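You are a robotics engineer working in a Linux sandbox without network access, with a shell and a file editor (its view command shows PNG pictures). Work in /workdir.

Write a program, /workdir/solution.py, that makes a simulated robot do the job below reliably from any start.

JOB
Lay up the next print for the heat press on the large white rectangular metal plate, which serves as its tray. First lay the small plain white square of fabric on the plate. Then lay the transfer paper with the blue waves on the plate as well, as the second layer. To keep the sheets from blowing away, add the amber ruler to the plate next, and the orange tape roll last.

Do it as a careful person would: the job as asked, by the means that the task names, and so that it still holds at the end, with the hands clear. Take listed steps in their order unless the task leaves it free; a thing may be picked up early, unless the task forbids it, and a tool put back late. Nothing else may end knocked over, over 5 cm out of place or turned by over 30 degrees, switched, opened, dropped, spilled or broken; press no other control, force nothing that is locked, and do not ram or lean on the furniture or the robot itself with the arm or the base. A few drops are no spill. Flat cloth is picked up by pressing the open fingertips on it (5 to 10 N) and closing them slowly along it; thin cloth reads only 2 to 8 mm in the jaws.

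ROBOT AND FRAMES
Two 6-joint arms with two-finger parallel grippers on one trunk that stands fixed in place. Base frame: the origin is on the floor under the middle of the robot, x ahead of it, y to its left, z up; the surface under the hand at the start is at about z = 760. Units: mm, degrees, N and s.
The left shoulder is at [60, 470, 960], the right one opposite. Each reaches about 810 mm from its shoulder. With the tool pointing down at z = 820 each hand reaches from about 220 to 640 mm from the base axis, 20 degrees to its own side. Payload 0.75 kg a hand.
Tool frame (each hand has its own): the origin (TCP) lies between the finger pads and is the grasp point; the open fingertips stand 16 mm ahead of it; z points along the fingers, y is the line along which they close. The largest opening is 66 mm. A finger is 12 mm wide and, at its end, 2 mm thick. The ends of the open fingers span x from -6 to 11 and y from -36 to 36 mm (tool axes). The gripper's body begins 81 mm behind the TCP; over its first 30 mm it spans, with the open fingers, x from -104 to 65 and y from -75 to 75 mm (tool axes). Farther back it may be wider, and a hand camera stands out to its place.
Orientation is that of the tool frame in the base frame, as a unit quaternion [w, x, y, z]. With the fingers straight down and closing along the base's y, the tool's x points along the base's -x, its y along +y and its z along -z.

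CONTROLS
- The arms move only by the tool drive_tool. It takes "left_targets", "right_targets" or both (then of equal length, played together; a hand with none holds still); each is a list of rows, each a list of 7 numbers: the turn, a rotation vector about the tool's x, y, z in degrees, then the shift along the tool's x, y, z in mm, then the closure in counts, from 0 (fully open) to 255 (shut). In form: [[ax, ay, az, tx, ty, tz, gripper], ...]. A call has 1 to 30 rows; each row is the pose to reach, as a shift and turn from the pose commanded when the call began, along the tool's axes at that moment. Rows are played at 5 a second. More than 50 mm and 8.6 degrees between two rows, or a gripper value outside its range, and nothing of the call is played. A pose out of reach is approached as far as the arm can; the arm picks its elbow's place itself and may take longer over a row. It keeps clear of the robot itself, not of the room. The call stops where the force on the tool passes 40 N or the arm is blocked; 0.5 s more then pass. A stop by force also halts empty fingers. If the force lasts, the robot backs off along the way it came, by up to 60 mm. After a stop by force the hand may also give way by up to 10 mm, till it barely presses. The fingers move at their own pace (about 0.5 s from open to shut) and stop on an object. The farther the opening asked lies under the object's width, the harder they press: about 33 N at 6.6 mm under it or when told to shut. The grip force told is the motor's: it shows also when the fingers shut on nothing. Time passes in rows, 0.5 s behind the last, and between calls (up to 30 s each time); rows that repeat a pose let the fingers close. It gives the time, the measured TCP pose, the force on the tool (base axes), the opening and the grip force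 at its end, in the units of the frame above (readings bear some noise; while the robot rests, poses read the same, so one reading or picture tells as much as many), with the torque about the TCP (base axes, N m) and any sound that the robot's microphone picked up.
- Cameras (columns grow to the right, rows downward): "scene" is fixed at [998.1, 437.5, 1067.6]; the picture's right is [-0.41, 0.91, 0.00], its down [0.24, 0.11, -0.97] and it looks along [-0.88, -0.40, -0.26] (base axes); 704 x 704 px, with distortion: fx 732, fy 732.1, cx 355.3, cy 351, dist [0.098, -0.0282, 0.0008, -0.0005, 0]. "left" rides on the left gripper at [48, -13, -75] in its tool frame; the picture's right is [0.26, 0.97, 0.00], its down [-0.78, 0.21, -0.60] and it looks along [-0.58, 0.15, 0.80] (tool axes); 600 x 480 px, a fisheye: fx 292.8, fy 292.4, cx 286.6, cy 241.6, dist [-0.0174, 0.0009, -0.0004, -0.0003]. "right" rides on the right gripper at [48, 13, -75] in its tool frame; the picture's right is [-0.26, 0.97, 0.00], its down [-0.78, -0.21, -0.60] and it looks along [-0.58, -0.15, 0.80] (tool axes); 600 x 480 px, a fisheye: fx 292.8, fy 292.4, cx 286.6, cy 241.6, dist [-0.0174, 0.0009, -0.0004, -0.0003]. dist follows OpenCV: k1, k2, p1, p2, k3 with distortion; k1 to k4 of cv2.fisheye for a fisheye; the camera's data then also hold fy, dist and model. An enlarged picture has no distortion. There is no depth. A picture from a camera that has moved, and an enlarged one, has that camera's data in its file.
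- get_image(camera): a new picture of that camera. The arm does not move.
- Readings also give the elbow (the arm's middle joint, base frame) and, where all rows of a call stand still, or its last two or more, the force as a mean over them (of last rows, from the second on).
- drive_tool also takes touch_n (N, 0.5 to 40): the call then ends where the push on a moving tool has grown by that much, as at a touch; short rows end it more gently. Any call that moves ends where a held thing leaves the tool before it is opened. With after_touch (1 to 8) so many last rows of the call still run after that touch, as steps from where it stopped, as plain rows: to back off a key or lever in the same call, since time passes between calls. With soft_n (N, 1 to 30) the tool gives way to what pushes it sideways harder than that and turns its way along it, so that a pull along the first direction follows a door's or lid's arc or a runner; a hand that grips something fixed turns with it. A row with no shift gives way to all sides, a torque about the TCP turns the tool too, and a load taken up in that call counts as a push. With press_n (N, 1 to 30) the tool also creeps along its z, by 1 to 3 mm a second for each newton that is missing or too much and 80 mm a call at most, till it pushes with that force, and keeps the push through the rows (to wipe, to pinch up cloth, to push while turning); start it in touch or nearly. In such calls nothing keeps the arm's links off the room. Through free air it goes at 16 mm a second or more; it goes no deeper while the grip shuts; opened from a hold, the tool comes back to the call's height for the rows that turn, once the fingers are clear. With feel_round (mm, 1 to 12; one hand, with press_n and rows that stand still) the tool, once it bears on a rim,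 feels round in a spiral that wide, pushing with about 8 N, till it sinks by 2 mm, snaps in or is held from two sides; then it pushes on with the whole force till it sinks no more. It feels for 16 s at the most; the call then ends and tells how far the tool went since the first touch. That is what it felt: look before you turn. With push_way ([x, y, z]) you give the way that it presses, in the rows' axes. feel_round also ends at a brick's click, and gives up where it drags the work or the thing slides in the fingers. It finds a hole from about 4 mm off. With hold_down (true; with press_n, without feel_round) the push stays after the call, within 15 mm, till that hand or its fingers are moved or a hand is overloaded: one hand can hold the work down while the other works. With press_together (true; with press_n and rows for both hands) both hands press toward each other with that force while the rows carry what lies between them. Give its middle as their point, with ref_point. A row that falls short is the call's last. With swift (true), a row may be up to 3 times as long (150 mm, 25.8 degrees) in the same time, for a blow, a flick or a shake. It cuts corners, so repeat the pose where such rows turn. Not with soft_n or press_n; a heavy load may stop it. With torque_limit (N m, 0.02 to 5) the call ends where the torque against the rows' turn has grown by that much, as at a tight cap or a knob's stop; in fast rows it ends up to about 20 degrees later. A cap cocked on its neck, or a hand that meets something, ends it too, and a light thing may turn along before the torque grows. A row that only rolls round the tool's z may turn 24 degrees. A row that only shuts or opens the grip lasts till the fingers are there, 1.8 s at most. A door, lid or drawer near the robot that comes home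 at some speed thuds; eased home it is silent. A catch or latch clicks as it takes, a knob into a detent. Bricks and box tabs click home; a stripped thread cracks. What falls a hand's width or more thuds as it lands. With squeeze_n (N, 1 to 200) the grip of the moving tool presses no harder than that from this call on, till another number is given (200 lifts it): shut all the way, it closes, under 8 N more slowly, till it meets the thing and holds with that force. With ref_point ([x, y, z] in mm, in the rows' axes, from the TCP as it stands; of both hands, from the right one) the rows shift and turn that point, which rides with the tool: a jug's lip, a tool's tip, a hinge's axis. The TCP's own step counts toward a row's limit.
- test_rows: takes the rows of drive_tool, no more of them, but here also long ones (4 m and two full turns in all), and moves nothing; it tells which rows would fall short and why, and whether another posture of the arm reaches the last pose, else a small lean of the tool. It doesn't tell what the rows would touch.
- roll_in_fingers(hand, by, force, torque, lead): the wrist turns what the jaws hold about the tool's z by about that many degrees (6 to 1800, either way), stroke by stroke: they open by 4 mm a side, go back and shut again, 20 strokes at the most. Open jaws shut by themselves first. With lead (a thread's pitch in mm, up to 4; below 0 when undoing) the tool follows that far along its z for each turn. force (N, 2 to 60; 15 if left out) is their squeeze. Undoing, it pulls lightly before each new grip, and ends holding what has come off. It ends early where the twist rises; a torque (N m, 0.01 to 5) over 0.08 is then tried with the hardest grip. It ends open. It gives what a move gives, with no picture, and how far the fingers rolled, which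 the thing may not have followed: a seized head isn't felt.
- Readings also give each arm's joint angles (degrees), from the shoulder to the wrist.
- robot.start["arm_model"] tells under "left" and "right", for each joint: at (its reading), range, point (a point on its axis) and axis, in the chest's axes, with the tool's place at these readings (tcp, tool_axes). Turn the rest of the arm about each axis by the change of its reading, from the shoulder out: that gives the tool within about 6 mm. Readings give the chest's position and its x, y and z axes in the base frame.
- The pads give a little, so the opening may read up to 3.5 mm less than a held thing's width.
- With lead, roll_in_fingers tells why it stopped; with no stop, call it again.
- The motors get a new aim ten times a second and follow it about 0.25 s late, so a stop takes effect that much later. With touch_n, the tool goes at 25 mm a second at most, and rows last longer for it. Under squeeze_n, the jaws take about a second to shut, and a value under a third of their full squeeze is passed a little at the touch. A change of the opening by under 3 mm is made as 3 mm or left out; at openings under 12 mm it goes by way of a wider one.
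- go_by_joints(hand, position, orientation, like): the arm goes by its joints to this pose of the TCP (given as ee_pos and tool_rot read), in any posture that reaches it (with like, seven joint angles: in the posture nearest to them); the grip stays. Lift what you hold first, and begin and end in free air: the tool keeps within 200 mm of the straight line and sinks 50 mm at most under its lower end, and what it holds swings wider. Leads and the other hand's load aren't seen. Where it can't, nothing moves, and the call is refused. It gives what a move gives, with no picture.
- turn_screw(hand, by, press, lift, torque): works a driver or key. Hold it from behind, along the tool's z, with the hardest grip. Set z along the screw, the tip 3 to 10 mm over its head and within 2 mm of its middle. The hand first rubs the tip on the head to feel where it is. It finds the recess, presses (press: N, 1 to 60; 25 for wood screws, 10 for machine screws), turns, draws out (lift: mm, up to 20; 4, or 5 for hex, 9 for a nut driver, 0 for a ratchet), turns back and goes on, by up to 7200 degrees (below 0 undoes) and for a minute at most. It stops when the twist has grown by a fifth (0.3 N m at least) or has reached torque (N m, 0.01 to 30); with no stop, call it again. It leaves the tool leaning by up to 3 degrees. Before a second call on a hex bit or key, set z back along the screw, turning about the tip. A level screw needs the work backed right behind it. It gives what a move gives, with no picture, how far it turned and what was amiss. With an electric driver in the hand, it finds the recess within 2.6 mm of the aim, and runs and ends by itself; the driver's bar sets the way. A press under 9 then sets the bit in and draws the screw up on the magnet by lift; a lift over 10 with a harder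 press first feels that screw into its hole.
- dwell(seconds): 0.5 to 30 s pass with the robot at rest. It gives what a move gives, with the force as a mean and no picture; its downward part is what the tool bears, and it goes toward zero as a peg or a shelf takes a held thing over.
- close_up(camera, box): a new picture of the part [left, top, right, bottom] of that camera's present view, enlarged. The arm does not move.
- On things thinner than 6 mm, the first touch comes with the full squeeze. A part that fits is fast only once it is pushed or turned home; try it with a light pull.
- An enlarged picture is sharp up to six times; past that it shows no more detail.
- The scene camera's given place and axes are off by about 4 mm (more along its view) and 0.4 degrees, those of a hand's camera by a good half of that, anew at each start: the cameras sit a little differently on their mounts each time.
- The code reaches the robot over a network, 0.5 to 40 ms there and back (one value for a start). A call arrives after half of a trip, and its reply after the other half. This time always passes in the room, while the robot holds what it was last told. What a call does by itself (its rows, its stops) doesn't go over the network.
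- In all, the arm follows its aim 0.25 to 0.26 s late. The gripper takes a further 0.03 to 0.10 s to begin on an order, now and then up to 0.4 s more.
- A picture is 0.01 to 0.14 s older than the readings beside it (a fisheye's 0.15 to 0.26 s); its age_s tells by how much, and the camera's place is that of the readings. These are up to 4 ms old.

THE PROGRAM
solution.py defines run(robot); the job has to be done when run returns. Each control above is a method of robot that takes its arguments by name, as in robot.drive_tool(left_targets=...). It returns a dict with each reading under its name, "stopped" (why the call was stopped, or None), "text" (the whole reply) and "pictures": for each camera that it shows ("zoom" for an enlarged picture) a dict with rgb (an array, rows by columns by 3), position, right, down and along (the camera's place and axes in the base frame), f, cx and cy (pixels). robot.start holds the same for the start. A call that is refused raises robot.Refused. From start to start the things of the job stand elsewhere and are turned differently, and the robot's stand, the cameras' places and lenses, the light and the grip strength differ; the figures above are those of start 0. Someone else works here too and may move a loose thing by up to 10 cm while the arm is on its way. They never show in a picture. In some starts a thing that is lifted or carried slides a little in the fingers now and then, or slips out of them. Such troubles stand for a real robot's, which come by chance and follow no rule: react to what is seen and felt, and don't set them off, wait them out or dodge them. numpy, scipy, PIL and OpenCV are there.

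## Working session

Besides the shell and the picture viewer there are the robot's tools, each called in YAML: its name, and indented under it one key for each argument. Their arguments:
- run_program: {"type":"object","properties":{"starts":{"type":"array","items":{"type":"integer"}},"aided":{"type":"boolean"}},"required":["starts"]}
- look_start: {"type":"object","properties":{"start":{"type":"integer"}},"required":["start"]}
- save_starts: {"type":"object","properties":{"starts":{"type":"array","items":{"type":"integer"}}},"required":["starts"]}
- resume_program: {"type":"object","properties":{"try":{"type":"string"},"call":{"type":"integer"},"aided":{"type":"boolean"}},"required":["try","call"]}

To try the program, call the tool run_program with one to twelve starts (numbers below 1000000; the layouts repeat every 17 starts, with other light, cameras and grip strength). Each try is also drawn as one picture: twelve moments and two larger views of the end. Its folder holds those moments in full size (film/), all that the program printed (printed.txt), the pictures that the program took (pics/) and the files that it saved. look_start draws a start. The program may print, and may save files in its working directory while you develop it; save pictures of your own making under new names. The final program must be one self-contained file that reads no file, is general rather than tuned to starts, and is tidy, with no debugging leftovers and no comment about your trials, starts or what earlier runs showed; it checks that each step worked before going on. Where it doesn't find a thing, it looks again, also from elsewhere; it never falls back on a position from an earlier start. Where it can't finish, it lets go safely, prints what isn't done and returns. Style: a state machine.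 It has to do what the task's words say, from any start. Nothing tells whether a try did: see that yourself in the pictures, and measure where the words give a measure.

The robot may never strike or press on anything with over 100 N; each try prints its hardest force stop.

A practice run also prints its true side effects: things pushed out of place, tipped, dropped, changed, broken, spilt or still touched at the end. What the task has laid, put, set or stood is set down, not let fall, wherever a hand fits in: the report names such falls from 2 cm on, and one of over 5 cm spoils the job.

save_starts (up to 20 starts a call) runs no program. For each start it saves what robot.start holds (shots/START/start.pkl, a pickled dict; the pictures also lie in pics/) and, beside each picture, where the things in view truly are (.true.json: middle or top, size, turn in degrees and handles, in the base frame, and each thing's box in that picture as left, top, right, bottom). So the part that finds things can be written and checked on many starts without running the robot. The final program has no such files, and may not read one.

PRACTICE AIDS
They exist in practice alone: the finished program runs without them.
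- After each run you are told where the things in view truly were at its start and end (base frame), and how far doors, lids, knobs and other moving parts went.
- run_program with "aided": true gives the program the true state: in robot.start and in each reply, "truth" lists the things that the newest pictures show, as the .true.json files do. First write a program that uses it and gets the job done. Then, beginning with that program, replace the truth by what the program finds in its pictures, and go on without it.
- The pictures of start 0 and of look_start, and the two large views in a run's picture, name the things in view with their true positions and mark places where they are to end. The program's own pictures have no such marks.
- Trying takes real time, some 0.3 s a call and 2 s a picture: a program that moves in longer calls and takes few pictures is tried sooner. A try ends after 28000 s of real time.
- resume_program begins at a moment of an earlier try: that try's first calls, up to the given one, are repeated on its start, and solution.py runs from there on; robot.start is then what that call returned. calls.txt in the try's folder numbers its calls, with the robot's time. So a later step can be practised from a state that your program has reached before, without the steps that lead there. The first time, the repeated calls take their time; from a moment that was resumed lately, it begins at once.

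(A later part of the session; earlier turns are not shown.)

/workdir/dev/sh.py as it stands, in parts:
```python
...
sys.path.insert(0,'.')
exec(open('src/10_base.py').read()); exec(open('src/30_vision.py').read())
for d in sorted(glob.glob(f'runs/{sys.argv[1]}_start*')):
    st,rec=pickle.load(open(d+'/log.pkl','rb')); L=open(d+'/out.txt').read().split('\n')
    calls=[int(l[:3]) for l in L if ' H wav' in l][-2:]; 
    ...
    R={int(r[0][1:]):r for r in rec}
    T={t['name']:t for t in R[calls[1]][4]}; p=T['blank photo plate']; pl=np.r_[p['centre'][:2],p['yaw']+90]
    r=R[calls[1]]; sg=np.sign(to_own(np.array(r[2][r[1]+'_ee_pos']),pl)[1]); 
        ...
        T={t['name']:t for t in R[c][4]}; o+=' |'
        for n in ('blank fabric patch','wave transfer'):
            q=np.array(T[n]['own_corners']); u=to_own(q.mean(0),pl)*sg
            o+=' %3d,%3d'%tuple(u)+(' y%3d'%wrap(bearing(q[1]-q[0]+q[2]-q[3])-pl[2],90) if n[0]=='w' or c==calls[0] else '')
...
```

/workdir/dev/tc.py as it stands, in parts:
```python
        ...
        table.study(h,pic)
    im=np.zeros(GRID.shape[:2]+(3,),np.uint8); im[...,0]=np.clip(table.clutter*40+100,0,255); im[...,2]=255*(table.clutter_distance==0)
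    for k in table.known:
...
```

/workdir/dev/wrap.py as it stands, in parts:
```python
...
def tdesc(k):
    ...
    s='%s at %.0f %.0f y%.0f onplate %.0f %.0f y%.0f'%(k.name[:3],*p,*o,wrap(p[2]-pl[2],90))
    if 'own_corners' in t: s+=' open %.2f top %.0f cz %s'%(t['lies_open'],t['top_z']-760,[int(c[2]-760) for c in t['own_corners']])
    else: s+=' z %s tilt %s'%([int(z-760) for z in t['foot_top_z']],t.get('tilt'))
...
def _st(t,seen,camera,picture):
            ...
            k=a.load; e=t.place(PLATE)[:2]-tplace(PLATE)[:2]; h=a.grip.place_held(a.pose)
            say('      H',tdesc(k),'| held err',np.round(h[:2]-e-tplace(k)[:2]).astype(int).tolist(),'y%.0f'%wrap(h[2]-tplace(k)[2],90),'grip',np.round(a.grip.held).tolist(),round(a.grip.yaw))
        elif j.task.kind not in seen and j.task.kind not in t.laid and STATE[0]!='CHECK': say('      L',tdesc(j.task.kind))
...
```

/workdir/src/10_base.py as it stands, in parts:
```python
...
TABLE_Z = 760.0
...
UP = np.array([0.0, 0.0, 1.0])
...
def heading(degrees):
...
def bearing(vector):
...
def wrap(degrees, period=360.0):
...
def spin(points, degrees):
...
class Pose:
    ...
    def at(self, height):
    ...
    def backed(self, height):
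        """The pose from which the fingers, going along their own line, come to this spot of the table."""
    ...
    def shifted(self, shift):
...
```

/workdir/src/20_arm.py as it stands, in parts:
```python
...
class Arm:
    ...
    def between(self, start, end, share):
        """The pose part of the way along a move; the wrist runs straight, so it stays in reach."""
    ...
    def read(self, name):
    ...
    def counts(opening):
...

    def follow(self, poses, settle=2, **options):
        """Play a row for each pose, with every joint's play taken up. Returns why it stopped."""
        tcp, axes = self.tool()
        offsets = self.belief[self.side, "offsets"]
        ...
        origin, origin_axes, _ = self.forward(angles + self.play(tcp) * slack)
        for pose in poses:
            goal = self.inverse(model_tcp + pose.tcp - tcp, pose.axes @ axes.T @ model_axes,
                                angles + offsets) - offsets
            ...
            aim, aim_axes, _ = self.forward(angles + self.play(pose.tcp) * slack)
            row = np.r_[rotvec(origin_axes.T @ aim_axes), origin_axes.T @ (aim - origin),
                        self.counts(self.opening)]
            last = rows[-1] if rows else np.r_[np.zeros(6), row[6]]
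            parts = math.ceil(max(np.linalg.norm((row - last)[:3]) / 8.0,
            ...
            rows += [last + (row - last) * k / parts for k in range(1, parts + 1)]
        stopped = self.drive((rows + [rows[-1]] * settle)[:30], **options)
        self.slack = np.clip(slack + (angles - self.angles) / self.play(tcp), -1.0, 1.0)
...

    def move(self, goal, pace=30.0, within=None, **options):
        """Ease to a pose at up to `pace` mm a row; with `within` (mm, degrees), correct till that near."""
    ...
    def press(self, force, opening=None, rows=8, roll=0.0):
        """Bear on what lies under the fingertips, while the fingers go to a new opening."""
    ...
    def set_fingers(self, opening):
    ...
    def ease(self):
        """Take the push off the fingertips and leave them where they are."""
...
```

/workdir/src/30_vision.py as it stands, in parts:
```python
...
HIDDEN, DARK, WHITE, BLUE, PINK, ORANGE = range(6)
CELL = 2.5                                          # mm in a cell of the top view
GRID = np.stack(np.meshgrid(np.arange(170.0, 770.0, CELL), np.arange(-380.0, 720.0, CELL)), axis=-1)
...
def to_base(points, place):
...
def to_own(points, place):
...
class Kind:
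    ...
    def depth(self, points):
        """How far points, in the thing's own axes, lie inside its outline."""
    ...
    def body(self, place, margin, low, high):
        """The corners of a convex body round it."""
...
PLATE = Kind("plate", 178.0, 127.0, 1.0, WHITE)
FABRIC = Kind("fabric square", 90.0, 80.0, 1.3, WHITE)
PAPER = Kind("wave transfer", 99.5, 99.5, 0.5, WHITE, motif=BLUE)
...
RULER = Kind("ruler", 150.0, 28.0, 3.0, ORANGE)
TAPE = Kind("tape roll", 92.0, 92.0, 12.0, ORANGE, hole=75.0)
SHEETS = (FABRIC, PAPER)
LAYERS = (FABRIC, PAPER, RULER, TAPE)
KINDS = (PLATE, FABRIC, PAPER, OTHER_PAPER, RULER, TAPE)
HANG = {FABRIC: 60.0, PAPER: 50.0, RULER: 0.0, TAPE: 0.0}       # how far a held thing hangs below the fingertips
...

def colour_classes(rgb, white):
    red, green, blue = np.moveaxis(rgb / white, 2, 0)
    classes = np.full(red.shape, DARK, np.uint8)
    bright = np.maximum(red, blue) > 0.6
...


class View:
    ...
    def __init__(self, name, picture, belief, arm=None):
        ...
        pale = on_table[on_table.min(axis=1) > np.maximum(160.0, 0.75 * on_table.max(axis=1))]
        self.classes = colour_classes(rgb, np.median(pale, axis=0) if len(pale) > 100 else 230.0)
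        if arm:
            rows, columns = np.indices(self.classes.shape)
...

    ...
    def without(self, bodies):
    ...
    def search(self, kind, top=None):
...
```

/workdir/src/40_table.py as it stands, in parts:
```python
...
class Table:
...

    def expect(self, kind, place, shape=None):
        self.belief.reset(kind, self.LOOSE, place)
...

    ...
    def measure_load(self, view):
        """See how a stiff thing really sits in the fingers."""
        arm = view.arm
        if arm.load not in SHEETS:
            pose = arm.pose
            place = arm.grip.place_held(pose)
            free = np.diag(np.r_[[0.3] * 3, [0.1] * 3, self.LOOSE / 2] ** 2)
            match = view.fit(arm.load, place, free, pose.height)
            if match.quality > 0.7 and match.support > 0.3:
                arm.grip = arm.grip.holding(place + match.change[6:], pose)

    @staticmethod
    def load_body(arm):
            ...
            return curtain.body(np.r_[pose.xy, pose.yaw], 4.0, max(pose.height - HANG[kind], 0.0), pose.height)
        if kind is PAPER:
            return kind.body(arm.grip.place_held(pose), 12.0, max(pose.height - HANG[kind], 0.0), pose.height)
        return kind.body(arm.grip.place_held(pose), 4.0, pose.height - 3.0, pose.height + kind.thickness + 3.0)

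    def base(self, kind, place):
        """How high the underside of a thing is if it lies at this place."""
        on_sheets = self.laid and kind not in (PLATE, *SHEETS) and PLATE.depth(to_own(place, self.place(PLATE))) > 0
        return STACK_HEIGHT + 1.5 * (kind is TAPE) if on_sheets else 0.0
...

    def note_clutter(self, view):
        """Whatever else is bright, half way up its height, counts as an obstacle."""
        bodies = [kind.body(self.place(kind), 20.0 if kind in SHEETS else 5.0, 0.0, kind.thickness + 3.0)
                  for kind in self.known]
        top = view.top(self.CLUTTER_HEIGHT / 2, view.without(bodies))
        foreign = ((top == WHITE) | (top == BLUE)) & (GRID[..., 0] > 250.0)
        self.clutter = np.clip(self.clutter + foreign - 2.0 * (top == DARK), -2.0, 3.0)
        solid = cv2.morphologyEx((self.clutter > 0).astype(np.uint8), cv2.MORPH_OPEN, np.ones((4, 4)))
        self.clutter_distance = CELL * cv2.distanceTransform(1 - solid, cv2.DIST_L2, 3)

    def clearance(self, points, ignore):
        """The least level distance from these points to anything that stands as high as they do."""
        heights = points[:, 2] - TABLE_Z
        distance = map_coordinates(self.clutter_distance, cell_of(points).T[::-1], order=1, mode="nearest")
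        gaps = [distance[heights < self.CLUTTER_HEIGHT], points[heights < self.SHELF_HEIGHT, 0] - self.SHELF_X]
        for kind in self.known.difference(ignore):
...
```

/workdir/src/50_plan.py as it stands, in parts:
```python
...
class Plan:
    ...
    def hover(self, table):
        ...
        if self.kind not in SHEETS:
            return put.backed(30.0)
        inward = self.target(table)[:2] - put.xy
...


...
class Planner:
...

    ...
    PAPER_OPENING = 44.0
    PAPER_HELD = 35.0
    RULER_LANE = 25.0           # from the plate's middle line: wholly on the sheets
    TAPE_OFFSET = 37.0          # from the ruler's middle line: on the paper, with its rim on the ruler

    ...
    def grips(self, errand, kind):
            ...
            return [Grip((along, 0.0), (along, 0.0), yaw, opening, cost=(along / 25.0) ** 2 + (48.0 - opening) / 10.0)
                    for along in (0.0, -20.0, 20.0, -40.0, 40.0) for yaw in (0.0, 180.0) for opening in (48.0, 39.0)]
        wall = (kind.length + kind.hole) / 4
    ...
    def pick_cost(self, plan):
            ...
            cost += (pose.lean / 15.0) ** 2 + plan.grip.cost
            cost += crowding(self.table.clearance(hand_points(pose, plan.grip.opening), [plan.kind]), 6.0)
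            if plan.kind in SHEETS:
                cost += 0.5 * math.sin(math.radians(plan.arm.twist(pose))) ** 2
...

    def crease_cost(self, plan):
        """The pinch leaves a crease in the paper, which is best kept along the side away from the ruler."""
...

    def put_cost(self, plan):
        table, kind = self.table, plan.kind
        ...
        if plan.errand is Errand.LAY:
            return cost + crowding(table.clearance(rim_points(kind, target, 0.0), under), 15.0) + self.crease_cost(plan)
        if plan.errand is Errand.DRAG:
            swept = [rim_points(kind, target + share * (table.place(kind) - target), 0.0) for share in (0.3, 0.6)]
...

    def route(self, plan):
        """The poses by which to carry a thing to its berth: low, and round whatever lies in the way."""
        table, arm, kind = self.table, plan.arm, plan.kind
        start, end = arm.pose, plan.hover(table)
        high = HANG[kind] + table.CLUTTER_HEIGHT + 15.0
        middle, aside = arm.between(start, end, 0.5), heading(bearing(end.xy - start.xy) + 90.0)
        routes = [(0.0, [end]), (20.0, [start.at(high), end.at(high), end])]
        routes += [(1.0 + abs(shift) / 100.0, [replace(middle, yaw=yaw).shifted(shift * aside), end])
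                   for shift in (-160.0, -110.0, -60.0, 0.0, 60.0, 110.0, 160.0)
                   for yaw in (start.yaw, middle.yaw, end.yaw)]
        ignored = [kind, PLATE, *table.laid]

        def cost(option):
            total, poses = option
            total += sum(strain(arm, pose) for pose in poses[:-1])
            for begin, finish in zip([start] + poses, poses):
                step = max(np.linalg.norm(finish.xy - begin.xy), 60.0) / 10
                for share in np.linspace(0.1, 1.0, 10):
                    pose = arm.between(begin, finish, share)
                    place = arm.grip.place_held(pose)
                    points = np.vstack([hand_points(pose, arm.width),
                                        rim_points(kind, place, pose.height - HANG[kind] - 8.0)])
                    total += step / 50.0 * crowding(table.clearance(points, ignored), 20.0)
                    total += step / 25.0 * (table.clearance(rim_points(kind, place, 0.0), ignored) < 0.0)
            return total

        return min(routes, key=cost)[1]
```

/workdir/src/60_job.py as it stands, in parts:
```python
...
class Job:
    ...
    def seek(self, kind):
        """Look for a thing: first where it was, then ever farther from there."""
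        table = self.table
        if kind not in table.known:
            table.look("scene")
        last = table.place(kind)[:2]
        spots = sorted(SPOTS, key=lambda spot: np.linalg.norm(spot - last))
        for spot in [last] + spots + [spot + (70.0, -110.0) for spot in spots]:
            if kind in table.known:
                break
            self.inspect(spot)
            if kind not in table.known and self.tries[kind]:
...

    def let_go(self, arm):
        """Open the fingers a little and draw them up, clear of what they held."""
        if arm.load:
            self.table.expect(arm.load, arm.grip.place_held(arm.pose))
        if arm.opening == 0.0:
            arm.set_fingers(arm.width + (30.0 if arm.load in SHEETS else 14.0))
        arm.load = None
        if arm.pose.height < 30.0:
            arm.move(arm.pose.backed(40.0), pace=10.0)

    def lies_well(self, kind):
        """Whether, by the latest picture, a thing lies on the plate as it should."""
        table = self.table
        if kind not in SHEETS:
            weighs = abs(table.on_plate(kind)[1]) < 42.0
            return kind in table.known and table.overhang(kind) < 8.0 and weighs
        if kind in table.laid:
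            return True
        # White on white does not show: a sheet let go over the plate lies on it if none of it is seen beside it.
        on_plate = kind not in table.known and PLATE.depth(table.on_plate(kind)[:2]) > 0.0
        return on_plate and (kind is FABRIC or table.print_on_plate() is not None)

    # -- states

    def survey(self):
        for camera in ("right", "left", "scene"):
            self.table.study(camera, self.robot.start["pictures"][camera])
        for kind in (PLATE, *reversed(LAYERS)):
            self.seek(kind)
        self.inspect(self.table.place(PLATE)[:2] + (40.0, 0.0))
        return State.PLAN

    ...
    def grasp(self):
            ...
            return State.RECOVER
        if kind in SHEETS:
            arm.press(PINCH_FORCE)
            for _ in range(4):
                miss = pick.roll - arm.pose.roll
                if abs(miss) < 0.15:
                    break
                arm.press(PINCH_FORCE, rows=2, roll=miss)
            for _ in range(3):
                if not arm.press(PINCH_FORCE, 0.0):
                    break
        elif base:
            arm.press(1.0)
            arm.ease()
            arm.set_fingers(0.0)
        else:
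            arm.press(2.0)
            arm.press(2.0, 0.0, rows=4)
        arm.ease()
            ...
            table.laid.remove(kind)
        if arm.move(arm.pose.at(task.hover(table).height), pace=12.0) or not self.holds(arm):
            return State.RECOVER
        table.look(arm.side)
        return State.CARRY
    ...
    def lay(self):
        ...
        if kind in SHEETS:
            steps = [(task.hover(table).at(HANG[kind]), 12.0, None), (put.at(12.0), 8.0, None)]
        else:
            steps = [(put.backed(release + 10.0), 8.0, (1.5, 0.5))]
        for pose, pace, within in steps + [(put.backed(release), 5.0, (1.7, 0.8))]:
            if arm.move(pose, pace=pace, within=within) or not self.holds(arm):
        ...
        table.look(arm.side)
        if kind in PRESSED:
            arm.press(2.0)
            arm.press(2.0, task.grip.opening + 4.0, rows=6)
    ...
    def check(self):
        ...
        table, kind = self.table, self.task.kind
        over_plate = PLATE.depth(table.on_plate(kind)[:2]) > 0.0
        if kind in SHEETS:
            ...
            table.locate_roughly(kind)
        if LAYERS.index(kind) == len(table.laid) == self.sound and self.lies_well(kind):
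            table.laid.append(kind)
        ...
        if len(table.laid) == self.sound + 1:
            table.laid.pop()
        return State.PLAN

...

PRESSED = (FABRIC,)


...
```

```bash
cd /workdir && cat > dev/fh.py <<'E'
# the fabric in the target's frame (x: from its middle towards the pinch) at the low pose and after release; hand drift
import sys,pickle,glob,re,numpy as np
exec(open('src/10_base.py').read()); exec(open('src/30_vision.py').read())
for d in sorted(sum((glob.glob(f'runs/{a}_start*') for a in sys.argv[1:]),[])):
    st,rec=pickle.load(open(d+'/log.pkl','rb')); L=open(d+'/out.txt').read().split('\n')
    calls=[int(l[:3]) for l in L if ' H fab' in l]
    if len(calls)<3: continue
    calls=calls[-3:]+[int(l[:3]) for l in L if ' T ' in l and int(l[:3])>calls[-1]][:1]
    R={int(r[0][1:]):r for r in rec}; pl_=[l for l in L if 'APPROACH LAY fab' in l][-1]
    g=eval(re.search(r'grip (\[.*?\])',pl_).group(1)); be=eval(re.search(r'berth (\[.*?\])',pl_).group(1))
    p={t['name']:t for t in R[calls[2]][4]}['blank photo plate']; pl=np.r_[p['centre'][:2],p['yaw']+90]
    r=R[calls[2]]; w=to_own(np.array(r[2][r[1]+'_ee_pos']),pl); fr=np.r_[pl[:2],pl[2]+90*round(bearing(w)/90)]
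    o=d[-4:]+' '+pl_[pl_.find('square')+7:][:1]+' '+re.search(r'lean \S+',pl_).group(0)[5:].ljust(6)+re.search(r'st \S+',pl_).group(0)
    for c in calls[1:]:
        f={t['name']:t for t in R[c][4]}['blank fabric patch']; q=np.array(f['own_corners'])
        o+=' | %3d,%3d y%3d o%.2f'%(*to_own(q.mean(0),fr),wrap(bearing(q[1]-q[0]+q[2]-q[3])-pl[2],90),f['lies_open'])
    P=[np.array([float(x) for x in re.search(r'\((\S+) (\S+) h(\S+)',l).groups()]) for l in L if l[:3].strip().isdigit() and calls[2]<=int(l[:3])<calls[3] and ('look' in l or 'press' in l or 'fingers' in l) and '(' in l]
    o+=' | drift '+' '.join('%d,%d h%d'%(*spin(x[:2]-P[0][:2],-fr[2]),x[2]) for x in P[1:])
    print(o)
E
python dev/fh.py 017
```

```text
t170 r 15/40 st 483/563 | -42, 12 y -2 o0.28 |   9,  6 y-17 o0.82 |   6,  9 y-21 o1.00 | drift 4,2 h4 8,5 h2
t171 l 35/20 st 565/413 | -47, -3 y  1 o0.27 |   1, -5 y  5 o0.83 |   0, -1 y  3 o1.00 | drift 0,0 h1 -1,0 h0
t173 l 35/20 st 563/336 | -49, -7 y  0 o0.24 |  -9,-11 y 20 o0.68 |  -9,-15 y 27 o0.89 | drift 0,0 h4 0,0 h1
t174 r 5/10  st 503/543 | -33, -2 y 23 o0.27 |   4, -2 y  5 o0.85 |  11,-13 y  7 o1.00 | drift 4,-6 h5 6,-10 h1
t175 r 15/40 st 551/555 | -52,  9 y-10 o0.24 |  10,  5 y-14 o0.66 |  -3, 12 y  6 o1.00 | drift 2,4 h4 6,8 h2
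t176 r 15/30 st 553/551 | -52, 12 y  9 o0.26 |  -3, -3 y 25 o0.59 |   4, 14 y  7 o1.00 | drift 1,4 h8 3,9 h3
t177 l 25/15 st 548/415 | -32,  0 y  4 o0.36 |   9,  2 y  0 o0.84 |  -1,  4 y  2 o1.00 | drift 0,0 h0 1,1 h0
t178 r 10/35 st 533/560 | -54,  0 y 31 o0.26 |  -7,  0 y  9 o0.57 |   7, 11 y -9 o1.00 | drift 3,4 h5 7,6 h2
t179 r 10/35 st 531/550 | -41, 13 y  0 o0.24 |   6,  9 y-15 o0.77 |   3, 12 y -7 o1.00 | drift 5,3 h5 8,6 h2
t181 r 10/35 st 503/552 | -50, 10 y -1 o0.47 |   6,  6 y -6 o0.71 |   5,  7 y-15 o1.00 | drift 4,4 h7 7,6 h4
t185 r 0/5   st 489/539 | -49, -9 y 29 o0.53 |   7, -9 y 23 o0.81 |   8,-16 y 33 o1.00 | drift 0,0 h0 0,0 h0
t186 r 0/5   st 531/547 | -43,  2 y 10 o0.25 |  -5,-10 y 24 o0.58 |   4,  3 y  5 o1.00 | drift 1,1 h1 1,1 h1
```

```bash
cd /workdir && cat > dev/ed.py <<'E'
def sub(p,*pairs):
    p='/workdir/'+p; s=open(p).read()
    for a,b in pairs:
        if isinstance(a,tuple):
            i=s.index(a[0]); j=s.index(a[1],i) if a[1] else len(s); s=s[:i]+b+s[j:]
        else:
            assert s.count(a)==1,(s.count(a),a); s=s.replace(a,b)
    open(p,'w').write(s)
E
python - <<'E'
import sys; sys.path.insert(0,'/workdir/dev'); sys.dont_write_bytecode=True
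from ed import sub
sub('src/20_arm.py',
('''    def follow(self, poses, settle=2, **options):
        """Play a row for each pose, with every joint's play taken up. Returns why it stopped."""
''','''    def follow(self, poses, opening=None, **options):
        """Play a row for each pose, with every joint's play taken up. Returns why it stopped.

        With `opening`, the fingers go to that width on the way.
        """
        openings = np.full(len(poses), self.opening)
        if opening is not None:
            openings, self.opening = np.linspace(self.width, opening, len(poses) + 1)[1:], opening
'''),
("        for pose in poses:\n","        for pose, width in zip(poses, openings):\n"),
('''origin_axes.T @ (aim - origin),
                        self.counts(self.opening)]
            last''','''origin_axes.T @ (aim - origin), self.counts(width)]
            last'''),
("[rows[-1]] * settle","[rows[-1]] * 2"))
sub('src/30_vision.py',
('''        self.classes = colour_classes(rgb, np.median(pale, axis=0) if len(pale) > 100 else 230.0)
''','''        rgb = rgb / (np.median(pale, axis=0) if len(pale) > 100 else 230.0)
        self.classes, self.brightness = colour_classes(rgb), rgb.max(axis=2)
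'''),
('''def colour_classes(rgb, white):
    red, green, blue = np.moveaxis(rgb / white, 2, 0)
''','''def colour_classes(rgb):
    """Sort the pixels of a picture in which white is (1, 1, 1)."""
    red, green, blue = np.moveaxis(rgb, 2, 0)
'''))
sub('src/40_table.py',
(('    def note_clutter','    def clearance'),'''    def note_clutter(self, view):
        """Whatever else is brighter than the table, half way up its height, counts as an obstacle."""
        bodies = [kind.body(self.place(kind), 20.0 if kind in self.laid else 8.0, 0.0, kind.thickness + 3.0)
                  for kind in self.known]
        top = view.top(self.CLUTTER_HEIGHT / 2, view.without(bodies))
        brightness = view.top(self.CLUTTER_HEIGHT / 2, view.brightness)
        foreign = (brightness > 0.45) & (top != ORANGE) & (GRID[..., 0] > 250.0)
        self.clutter = np.clip(self.clutter + (top != HIDDEN) * (foreign - 2.0 * (brightness < 0.33)), -2.0, 3.0)
        solid = cv2.morphologyEx((self.clutter > 0).astype(np.uint8), cv2.MORPH_OPEN, np.ones((5, 5)))
        for _ in range(6):                          # it may go on where no picture has shown bare table
            solid = cv2.dilate(solid, np.ones((3, 3))) * (self.clutter >= 0)
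        outside, inside = (cv2.distanceTransform(mask, cv2.DIST_L2, 3) for mask in (1 - solid, solid))
        self.clutter_distance = CELL * np.minimum(outside - inside, 400.0)

'''),
('''        """See how a stiff thing really sits in the fingers."""
        arm = view.arm
        if arm.load not in SHEETS:
            pose = arm.pose
            place = arm.grip.place_held(pose)
            free = np.diag(np.r_[[0.3] * 3, [0.1] * 3, self.LOOSE / 2] ** 2)
            match = view.fit(arm.load, place, free, pose.height)
            if match.quality > 0.7 and match.support > 0.3:
                arm.grip = arm.grip.holding(place + match.change[6:], pose)
''','''        """See how a stiff thing sits in the fingers, or the paper while it still lies on the table."""
        arm, kind, pose = view.arm, view.arm.load, view.arm.pose
        if kind not in SHEETS or (kind is PAPER and pose.height < 3.0 and self.overhang(kind) > 80.0):
            place = arm.grip.place_held(pose)
            free = np.diag(np.r_[[0.3] * 3, [0.1] * 3, self.LOOSE / 2] ** 2)
            match = view.fit(kind, place, free, max(pose.height, 0.0))
            self.last_match = match
            if match.quality > (0.4 if kind is PAPER else 0.7) and match.support > (0.2 if kind is PAPER else 0.3):
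                arm.grip = arm.grip.holding(place + match.change[6:], pose)
'''))
sub('src/50_plan.py',
("return put.backed(30.0)","return put.backed(40.0)"),
("for along in (0.0, -20.0, 20.0, -40.0, 40.0) for yaw","for along in np.arange(-60.0, 61.0, 20.0) for yaw"),
("    PAPER_HELD = 35.0\n","    PAPER_HELD = 30.0\n"),
('''            cost += crowding(self.table.clearance(hand_points(pose, plan.grip.opening), [plan.kind]), 6.0)
''','''            under = [plan.kind, PLATE] if self.table.touches_plate(plan.kind) else [plan.kind]
            cost += crowding(self.table.clearance(hand_points(pose, plan.grip.opening), under), 6.0)
'''),
(('    def crease_cost','    def put_cost'),'''    def berth_cost(self, plan):
        """Sheets are best laid across the plate, and the paper's crease kept on the side away from the ruler."""
        if plan.kind in SHEETS:
            along, across = spin(plan.grip.held, plan.berth[2])
            return 6.0 if abs(along) > abs(across) else self.lane_costs[-np.sign(across)] * (plan.kind is PAPER)
        if plan.kind is RULER and PAPER in self.table.laid:
            yaw = self.table.on_plate(PAPER)[2]
            return sum(15.0 for side in self.table.creases if heading(yaw + side)[1] * np.sign(plan.berth[1]) > 0.7)
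        return 0.0

'''),
('''            return cost + crowding(table.clearance(rim_points(kind, target, 0.0), under), 15.0) + self.crease_cost(plan)
''','''            rims = [rim_points(kind, target, 0.0), rim_points(kind, plan.grip.place_held(plan.hover(table)), 25.0)]
            return cost + crowding(max(table.clearance(np.vstack(rims), under), -5.0), 15.0) + self.berth_cost(plan)
'''),
(('    def route',None),'''    def route(self, plan):
        """The poses by which to carry a thing to its berth: low, and round whatever lies in the way."""
        table, arm, kind = self.table, plan.arm, plan.kind
        start, end = arm.pose, plan.hover(table)
        middle, aside = arm.between(start, end, 0.5), heading(bearing(end.xy - start.xy) + 90.0)
        steps = [way * heading(side) for way in (50.0, 100.0) for side in range(0, 360, 45)]
        stops = [replace(middle, yaw=yaw).shifted(shift * aside).at(end.height)
                 for shift in (-160.0, -110.0, -60.0, 0.0, 60.0, 110.0, 160.0) for yaw in (start.yaw, middle.yaw, end.yaw)]
        stops += [pose.shifted(step).at(end.height) for pose in (start, end) for step in steps]
        high = HANG[kind] + table.CLUTTER_HEIGHT + 20.0
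        routes = [(0.0, [end]), (30.0, [start.at(high), end.at(high), end])] + [(1.0, [stop, end]) for stop in stops]
        ignored = [kind, PLATE, *table.laid]

        def outline(pose):
            rim = rim_points(kind, arm.grip.place_held(pose), pose.height - HANG[kind] - 8.0)
            return np.vstack([rim, hand_points(pose, arm.width)]), rim * (1.0, 1.0, 0.0) + TABLE_Z * UP

        def cost(total, poses, limit):
            """Any step that ends near an obstacle, and no farther from it than it began, counts as a knock."""
            total += sum(strain(arm, pose) for pose in poses[:-1])
            before = outline(start)[0]
            gap_before = table.clearance(before, ignored)
            for begin, finish in zip([start] + poses, poses):
                for share in np.linspace(0.0, 1.0, 17)[1:]:
                    if total >= limit:
                        return total
                    points, shadow = outline(arm.between(begin, finish, share))
                    step = np.linalg.norm((points - before)[:, :2], axis=1).max()
                    gap = table.clearance(points, ignored)
                    knock = gap < min(12.0, gap_at_end - 2.0, gap_before + 0.3 * step)
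                    total += step * (0.01 + crowding(gap, 30.0) / 100.0 + 3.0 * knock
                                     + 0.04 * (table.clearance(shadow, ignored) < 0.0))
                    before, gap_before = points, gap
            return total

        gap_at_end = table.clearance(outline(end)[0], ignored)
        lowest, best = math.inf, [end]
        for surcharge, poses in routes:
            total = cost(surcharge, poses, lowest)
            if total < lowest:
                lowest, best = total, poses
        return best
'''))
sub('src/40_table.py',
('''    def expect(self''','''    def touches_plate(self, kind):
        return PLATE.depth(to_base(kind.outline()[0], self.on_plate(kind))).max() > 0.0

    def expect(self'''),
("pose.height < 3.0 and self.overhang(kind) > 80.0","pose.height < 3.0 and not self.touches_plate(kind)"))
sub('src/60_job.py',
(('    def let_go','    # -- states'),'''    def let_go(self, arm):
        """Open the fingers a little and draw them up, clear of what they held."""
        pose = arm.pose
        if arm.load:
            self.table.expect(arm.load, arm.grip.place_held(pose))
        if arm.load is PAPER and self.holds(arm):
            # The finger that stands on the paper keeps its place, or it would push the sheets along.
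            outward = pose.xy - self.table.place(PAPER)[:2]
            outward *= SHIFT / np.linalg.norm(outward)
            arm.follow([pose.shifted(share * outward) for share in np.linspace(0.0, 1.0, 7)[1:]], opening=OPEN)
        elif arm.opening == 0.0:
            arm.set_fingers(arm.width + (30.0 if arm.load in SHEETS else 14.0))
        arm.load = None
        if pose.height < 30.0:
            arm.move(arm.pose.backed(45.0), pace=10.0)

    def lies_well(self, kind):
        """Whether, by the latest picture of the plate, a thing lies on it as it should."""
        table = self.table
        if kind is FABRIC:
            # White on white does not show: let go over the plate, it lies there if none of it is seen beside it.
            return kind in table.laid or (kind not in table.known and PLATE.depth(table.on_plate(kind)[:2]) > 0.0)
        if kind is PAPER:
            spot = table.print_on_plate()
            return spot is not None and (PLATE.depth(spot) > 35.0 or not table.locate_roughly(kind))
        return kind in table.known and table.overhang(kind) < 8.0 and abs(table.on_plate(kind)[1]) < 42.0

'''),
('''        for camera in ("right", "left", "scene"):
            self.table.study(camera, self.robot.start["pictures"][camera])
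        for kind in (PLATE, *reversed(LAYERS)):
            self.seek(kind)
        self.inspect(self.table.place(PLATE)[:2] + (40.0, 0.0))
''','''        table = self.table
        for camera in ("right", "left", "scene"):
            table.study(camera, self.robot.start["pictures"][camera])
        for kind in (PLATE, *reversed(LAYERS)):
            self.seek(kind)
        for group in ((RULER, TAPE), SHEETS):
            middle = np.mean([table.place(kind)[:2] for kind in (PLATE, PLATE, *group)], axis=0)
            self.inspect(middle + (60.0, 0.0))
'''),
('''        elif base:
            arm.press(1.0)
            arm.ease()
            arm.set_fingers(0.0)
''','''        elif base:
            # On the sheets the fingers close without bearing down, so as not to pinch them up too.
            if kind is RULER:
                arm.press(1.0)
                arm.ease()
            arm.set_fingers(0.0)
'''),
('''        if arm.move(arm.pose.at(task.hover(table).height), pace=12.0) or not self.holds(arm):
            return State.RECOVER
''','''        if kind is PAPER:
            table.look(arm.side)
        # What lies close by an obstacle may reach under it, and is first lifted only a little.
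        hemmed = kind not in SHEETS and table.clearance(rim_points(kind, table.place(kind), 20.0), KINDS) < 5.0
        if arm.move(arm.pose.at(10.0 if hemmed else task.hover(table).height), pace=12.0) or not self.holds(arm):
            return State.RECOVER
'''),
('''            steps = [(task.hover(table).at(HANG[kind]), 12.0, None), (put.at(12.0), 8.0, None)]
''','''            steps = [(task.hover(table).at(HANG[kind]), 12.0, None), (put.backed(14.0), 8.0, (2.5, 0.8))]
'''),
("steps + [(put.backed(release), 5.0, (1.7, 0.8))]:","steps + [(put.backed(release), 5.0, None if kind is FABRIC else (1.7, 0.8))]:"),
('''        if kind in PRESSED:
''','''        if kind is FABRIC and PRESSED:
'''),
(('        over_plate = PLATE.depth','        if LAYERS.index'),'''        if kind in SHEETS:
            table.known.discard(kind)
        spots = [PLATE] if PLATE.depth(table.on_plate(kind)[:2]) > 0.0 else [kind, PLATE]
        for spot in spots:
            self.inspect(table.place(spot)[:2], 170.0)
            if kind not in table.known:
                table.locate_roughly(kind)
'''),
('''            table.laid.pop()
''','''            table.known -= {table.laid.pop()} & set(SHEETS)
'''),
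("PRESSED = (FABRIC,)\n","PRESSED, SHIFT, OPEN = True, 14.0, 30.0\n"))
sub('dev/wrap.py',
("'grip',np.round(a.grip.held).tolist(),round(a.grip.yaw))","'grip',np.round(a.grip.held).tolist(),round(a.grip.yaw),'q%.2f s%.2f'%(t.last_match.quality,t.last_match.support) if hasattr(t,'last_match') else '')"))
sub('dev/tc.py',("255*(table.clutter_distance==0)","255*(table.clutter_distance<=0)"))
E
sh dev/build.sh && python dev/tp.py | cut -c1-100 && python dev/tc.py 017:185:12 017:170:12 017:171:12 017:174:12 017:178:12 017:181:12 017:186:12 017:175:12
```

```text
 0 | r 13.4 l15/40 s487/565 | l  5.0 l25/15 s562/457 c 1 | l  0.2 l 0/ 0 s433/426 v-25 | l  0.0 l 0/
 1 | l  8.2 l35/20 s560/478 | l  0.9 l 5/ 5 s550/447 c-1 | l  0.2 l 0/ 0 s377/505 v 25 | l  0.0 l 0/
 2 | l 16.5 l40/35 s584/547 | l  5.6 l20/35 s554/557 c-1 | l  2.3 l15/15 s550/545 v 25 | l  2.0 l15/
 3 | l  8.1 l35/20 s560/334 | l  0.8 l 5/ 5 s550/400 c-1 | l  0.1 l 0/ 0 s388/362 v 25 | l  0.0 l 0/
 4 | r  0.6 l 5/10 s503/542 | r  0.3 l 0/ 5 s446/532 c 1 | l  0.5 l 0/ 0 s427/505 v-25 | l  0.0 l 0/
 5 | l  7.9 l35/20 s560/443 | l  0.7 l 5/ 5 s550/451 c-1 | l  0.0 l 0/ 0 s380/501 v 25 | l  0.0 l 0/
 6 | l  7.9 l35/20 s560/428 | l  0.7 l 5/ 5 s550/446 c-1 | l  0.1 l 0/ 0 s488/491 v 25 | l  0.0 l 0/
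 7 | l  3.7 l25/15 s550/418 | l  0.3 l 0/ 0 s550/471 c 1 | l  0.0 l 0/ 0 s377/445 v-25 | l  0.0 l 0/
 8 | l  8.3 l35/20 s563/529 | l  1.7 l15/15 s547/549 c-1 | l  0.1 l 0/ 0 s507/542 v 25 | l  0.0 l 0/
 9 | l  8.3 l35/20 s563/522 | l  1.5 l15/15 s547/543 c 1 | l  0.2 l 5/ 5 s380/534 v-25 | l  0.1 l 0/
10 | r 12.5 l15/40 s515/560 | l  3.1 l20/20 s554/548 c-1 | l  0.2 l 5/ 5 s425/540 v 25 | l  0.2 l 5/
11 | r  9.9 l10/30 s496/556 | l  5.0 l25/20 s562/541 c 1 | l  0.1 l 0/ 0 s409/544 v-25 | l  0.0 l 0/
12 | r  9.7 l15/45 s526/569 | l  4.9 l20/15 s563/527 c 1 | l  9.2 l25/25 s574/555 v-25 | l  0.0 l 0/
13 | l  3.7 l25/15 s550/420 | l  0.3 l 0/ 0 s550/473 c 1 | l  0.0 l 0/ 0 s310/444 v-25 | l  0.0 l 0/
14 | r  6.8 l15/40 s456/561 | r  3.4 l10/30 s416/536 c-1 | l  3.1 l15/15 s533/559 v 25 | l  2.6 l20/
15 | r  0.6 l 5/10 s503/513 | r  0.2 l 0/ 5 s397/530 c-1 | l  0.1 l 0/ 0 s454/539 v 25 | l  0.0 l 0/
16 | r  0.5 l 5/10 s540/509 | r  0.3 l 0/ 5 s427/523 c-1 | l  0.2 l 0/ 0 s471/513 v 25 | l  0.0 l 0/
```

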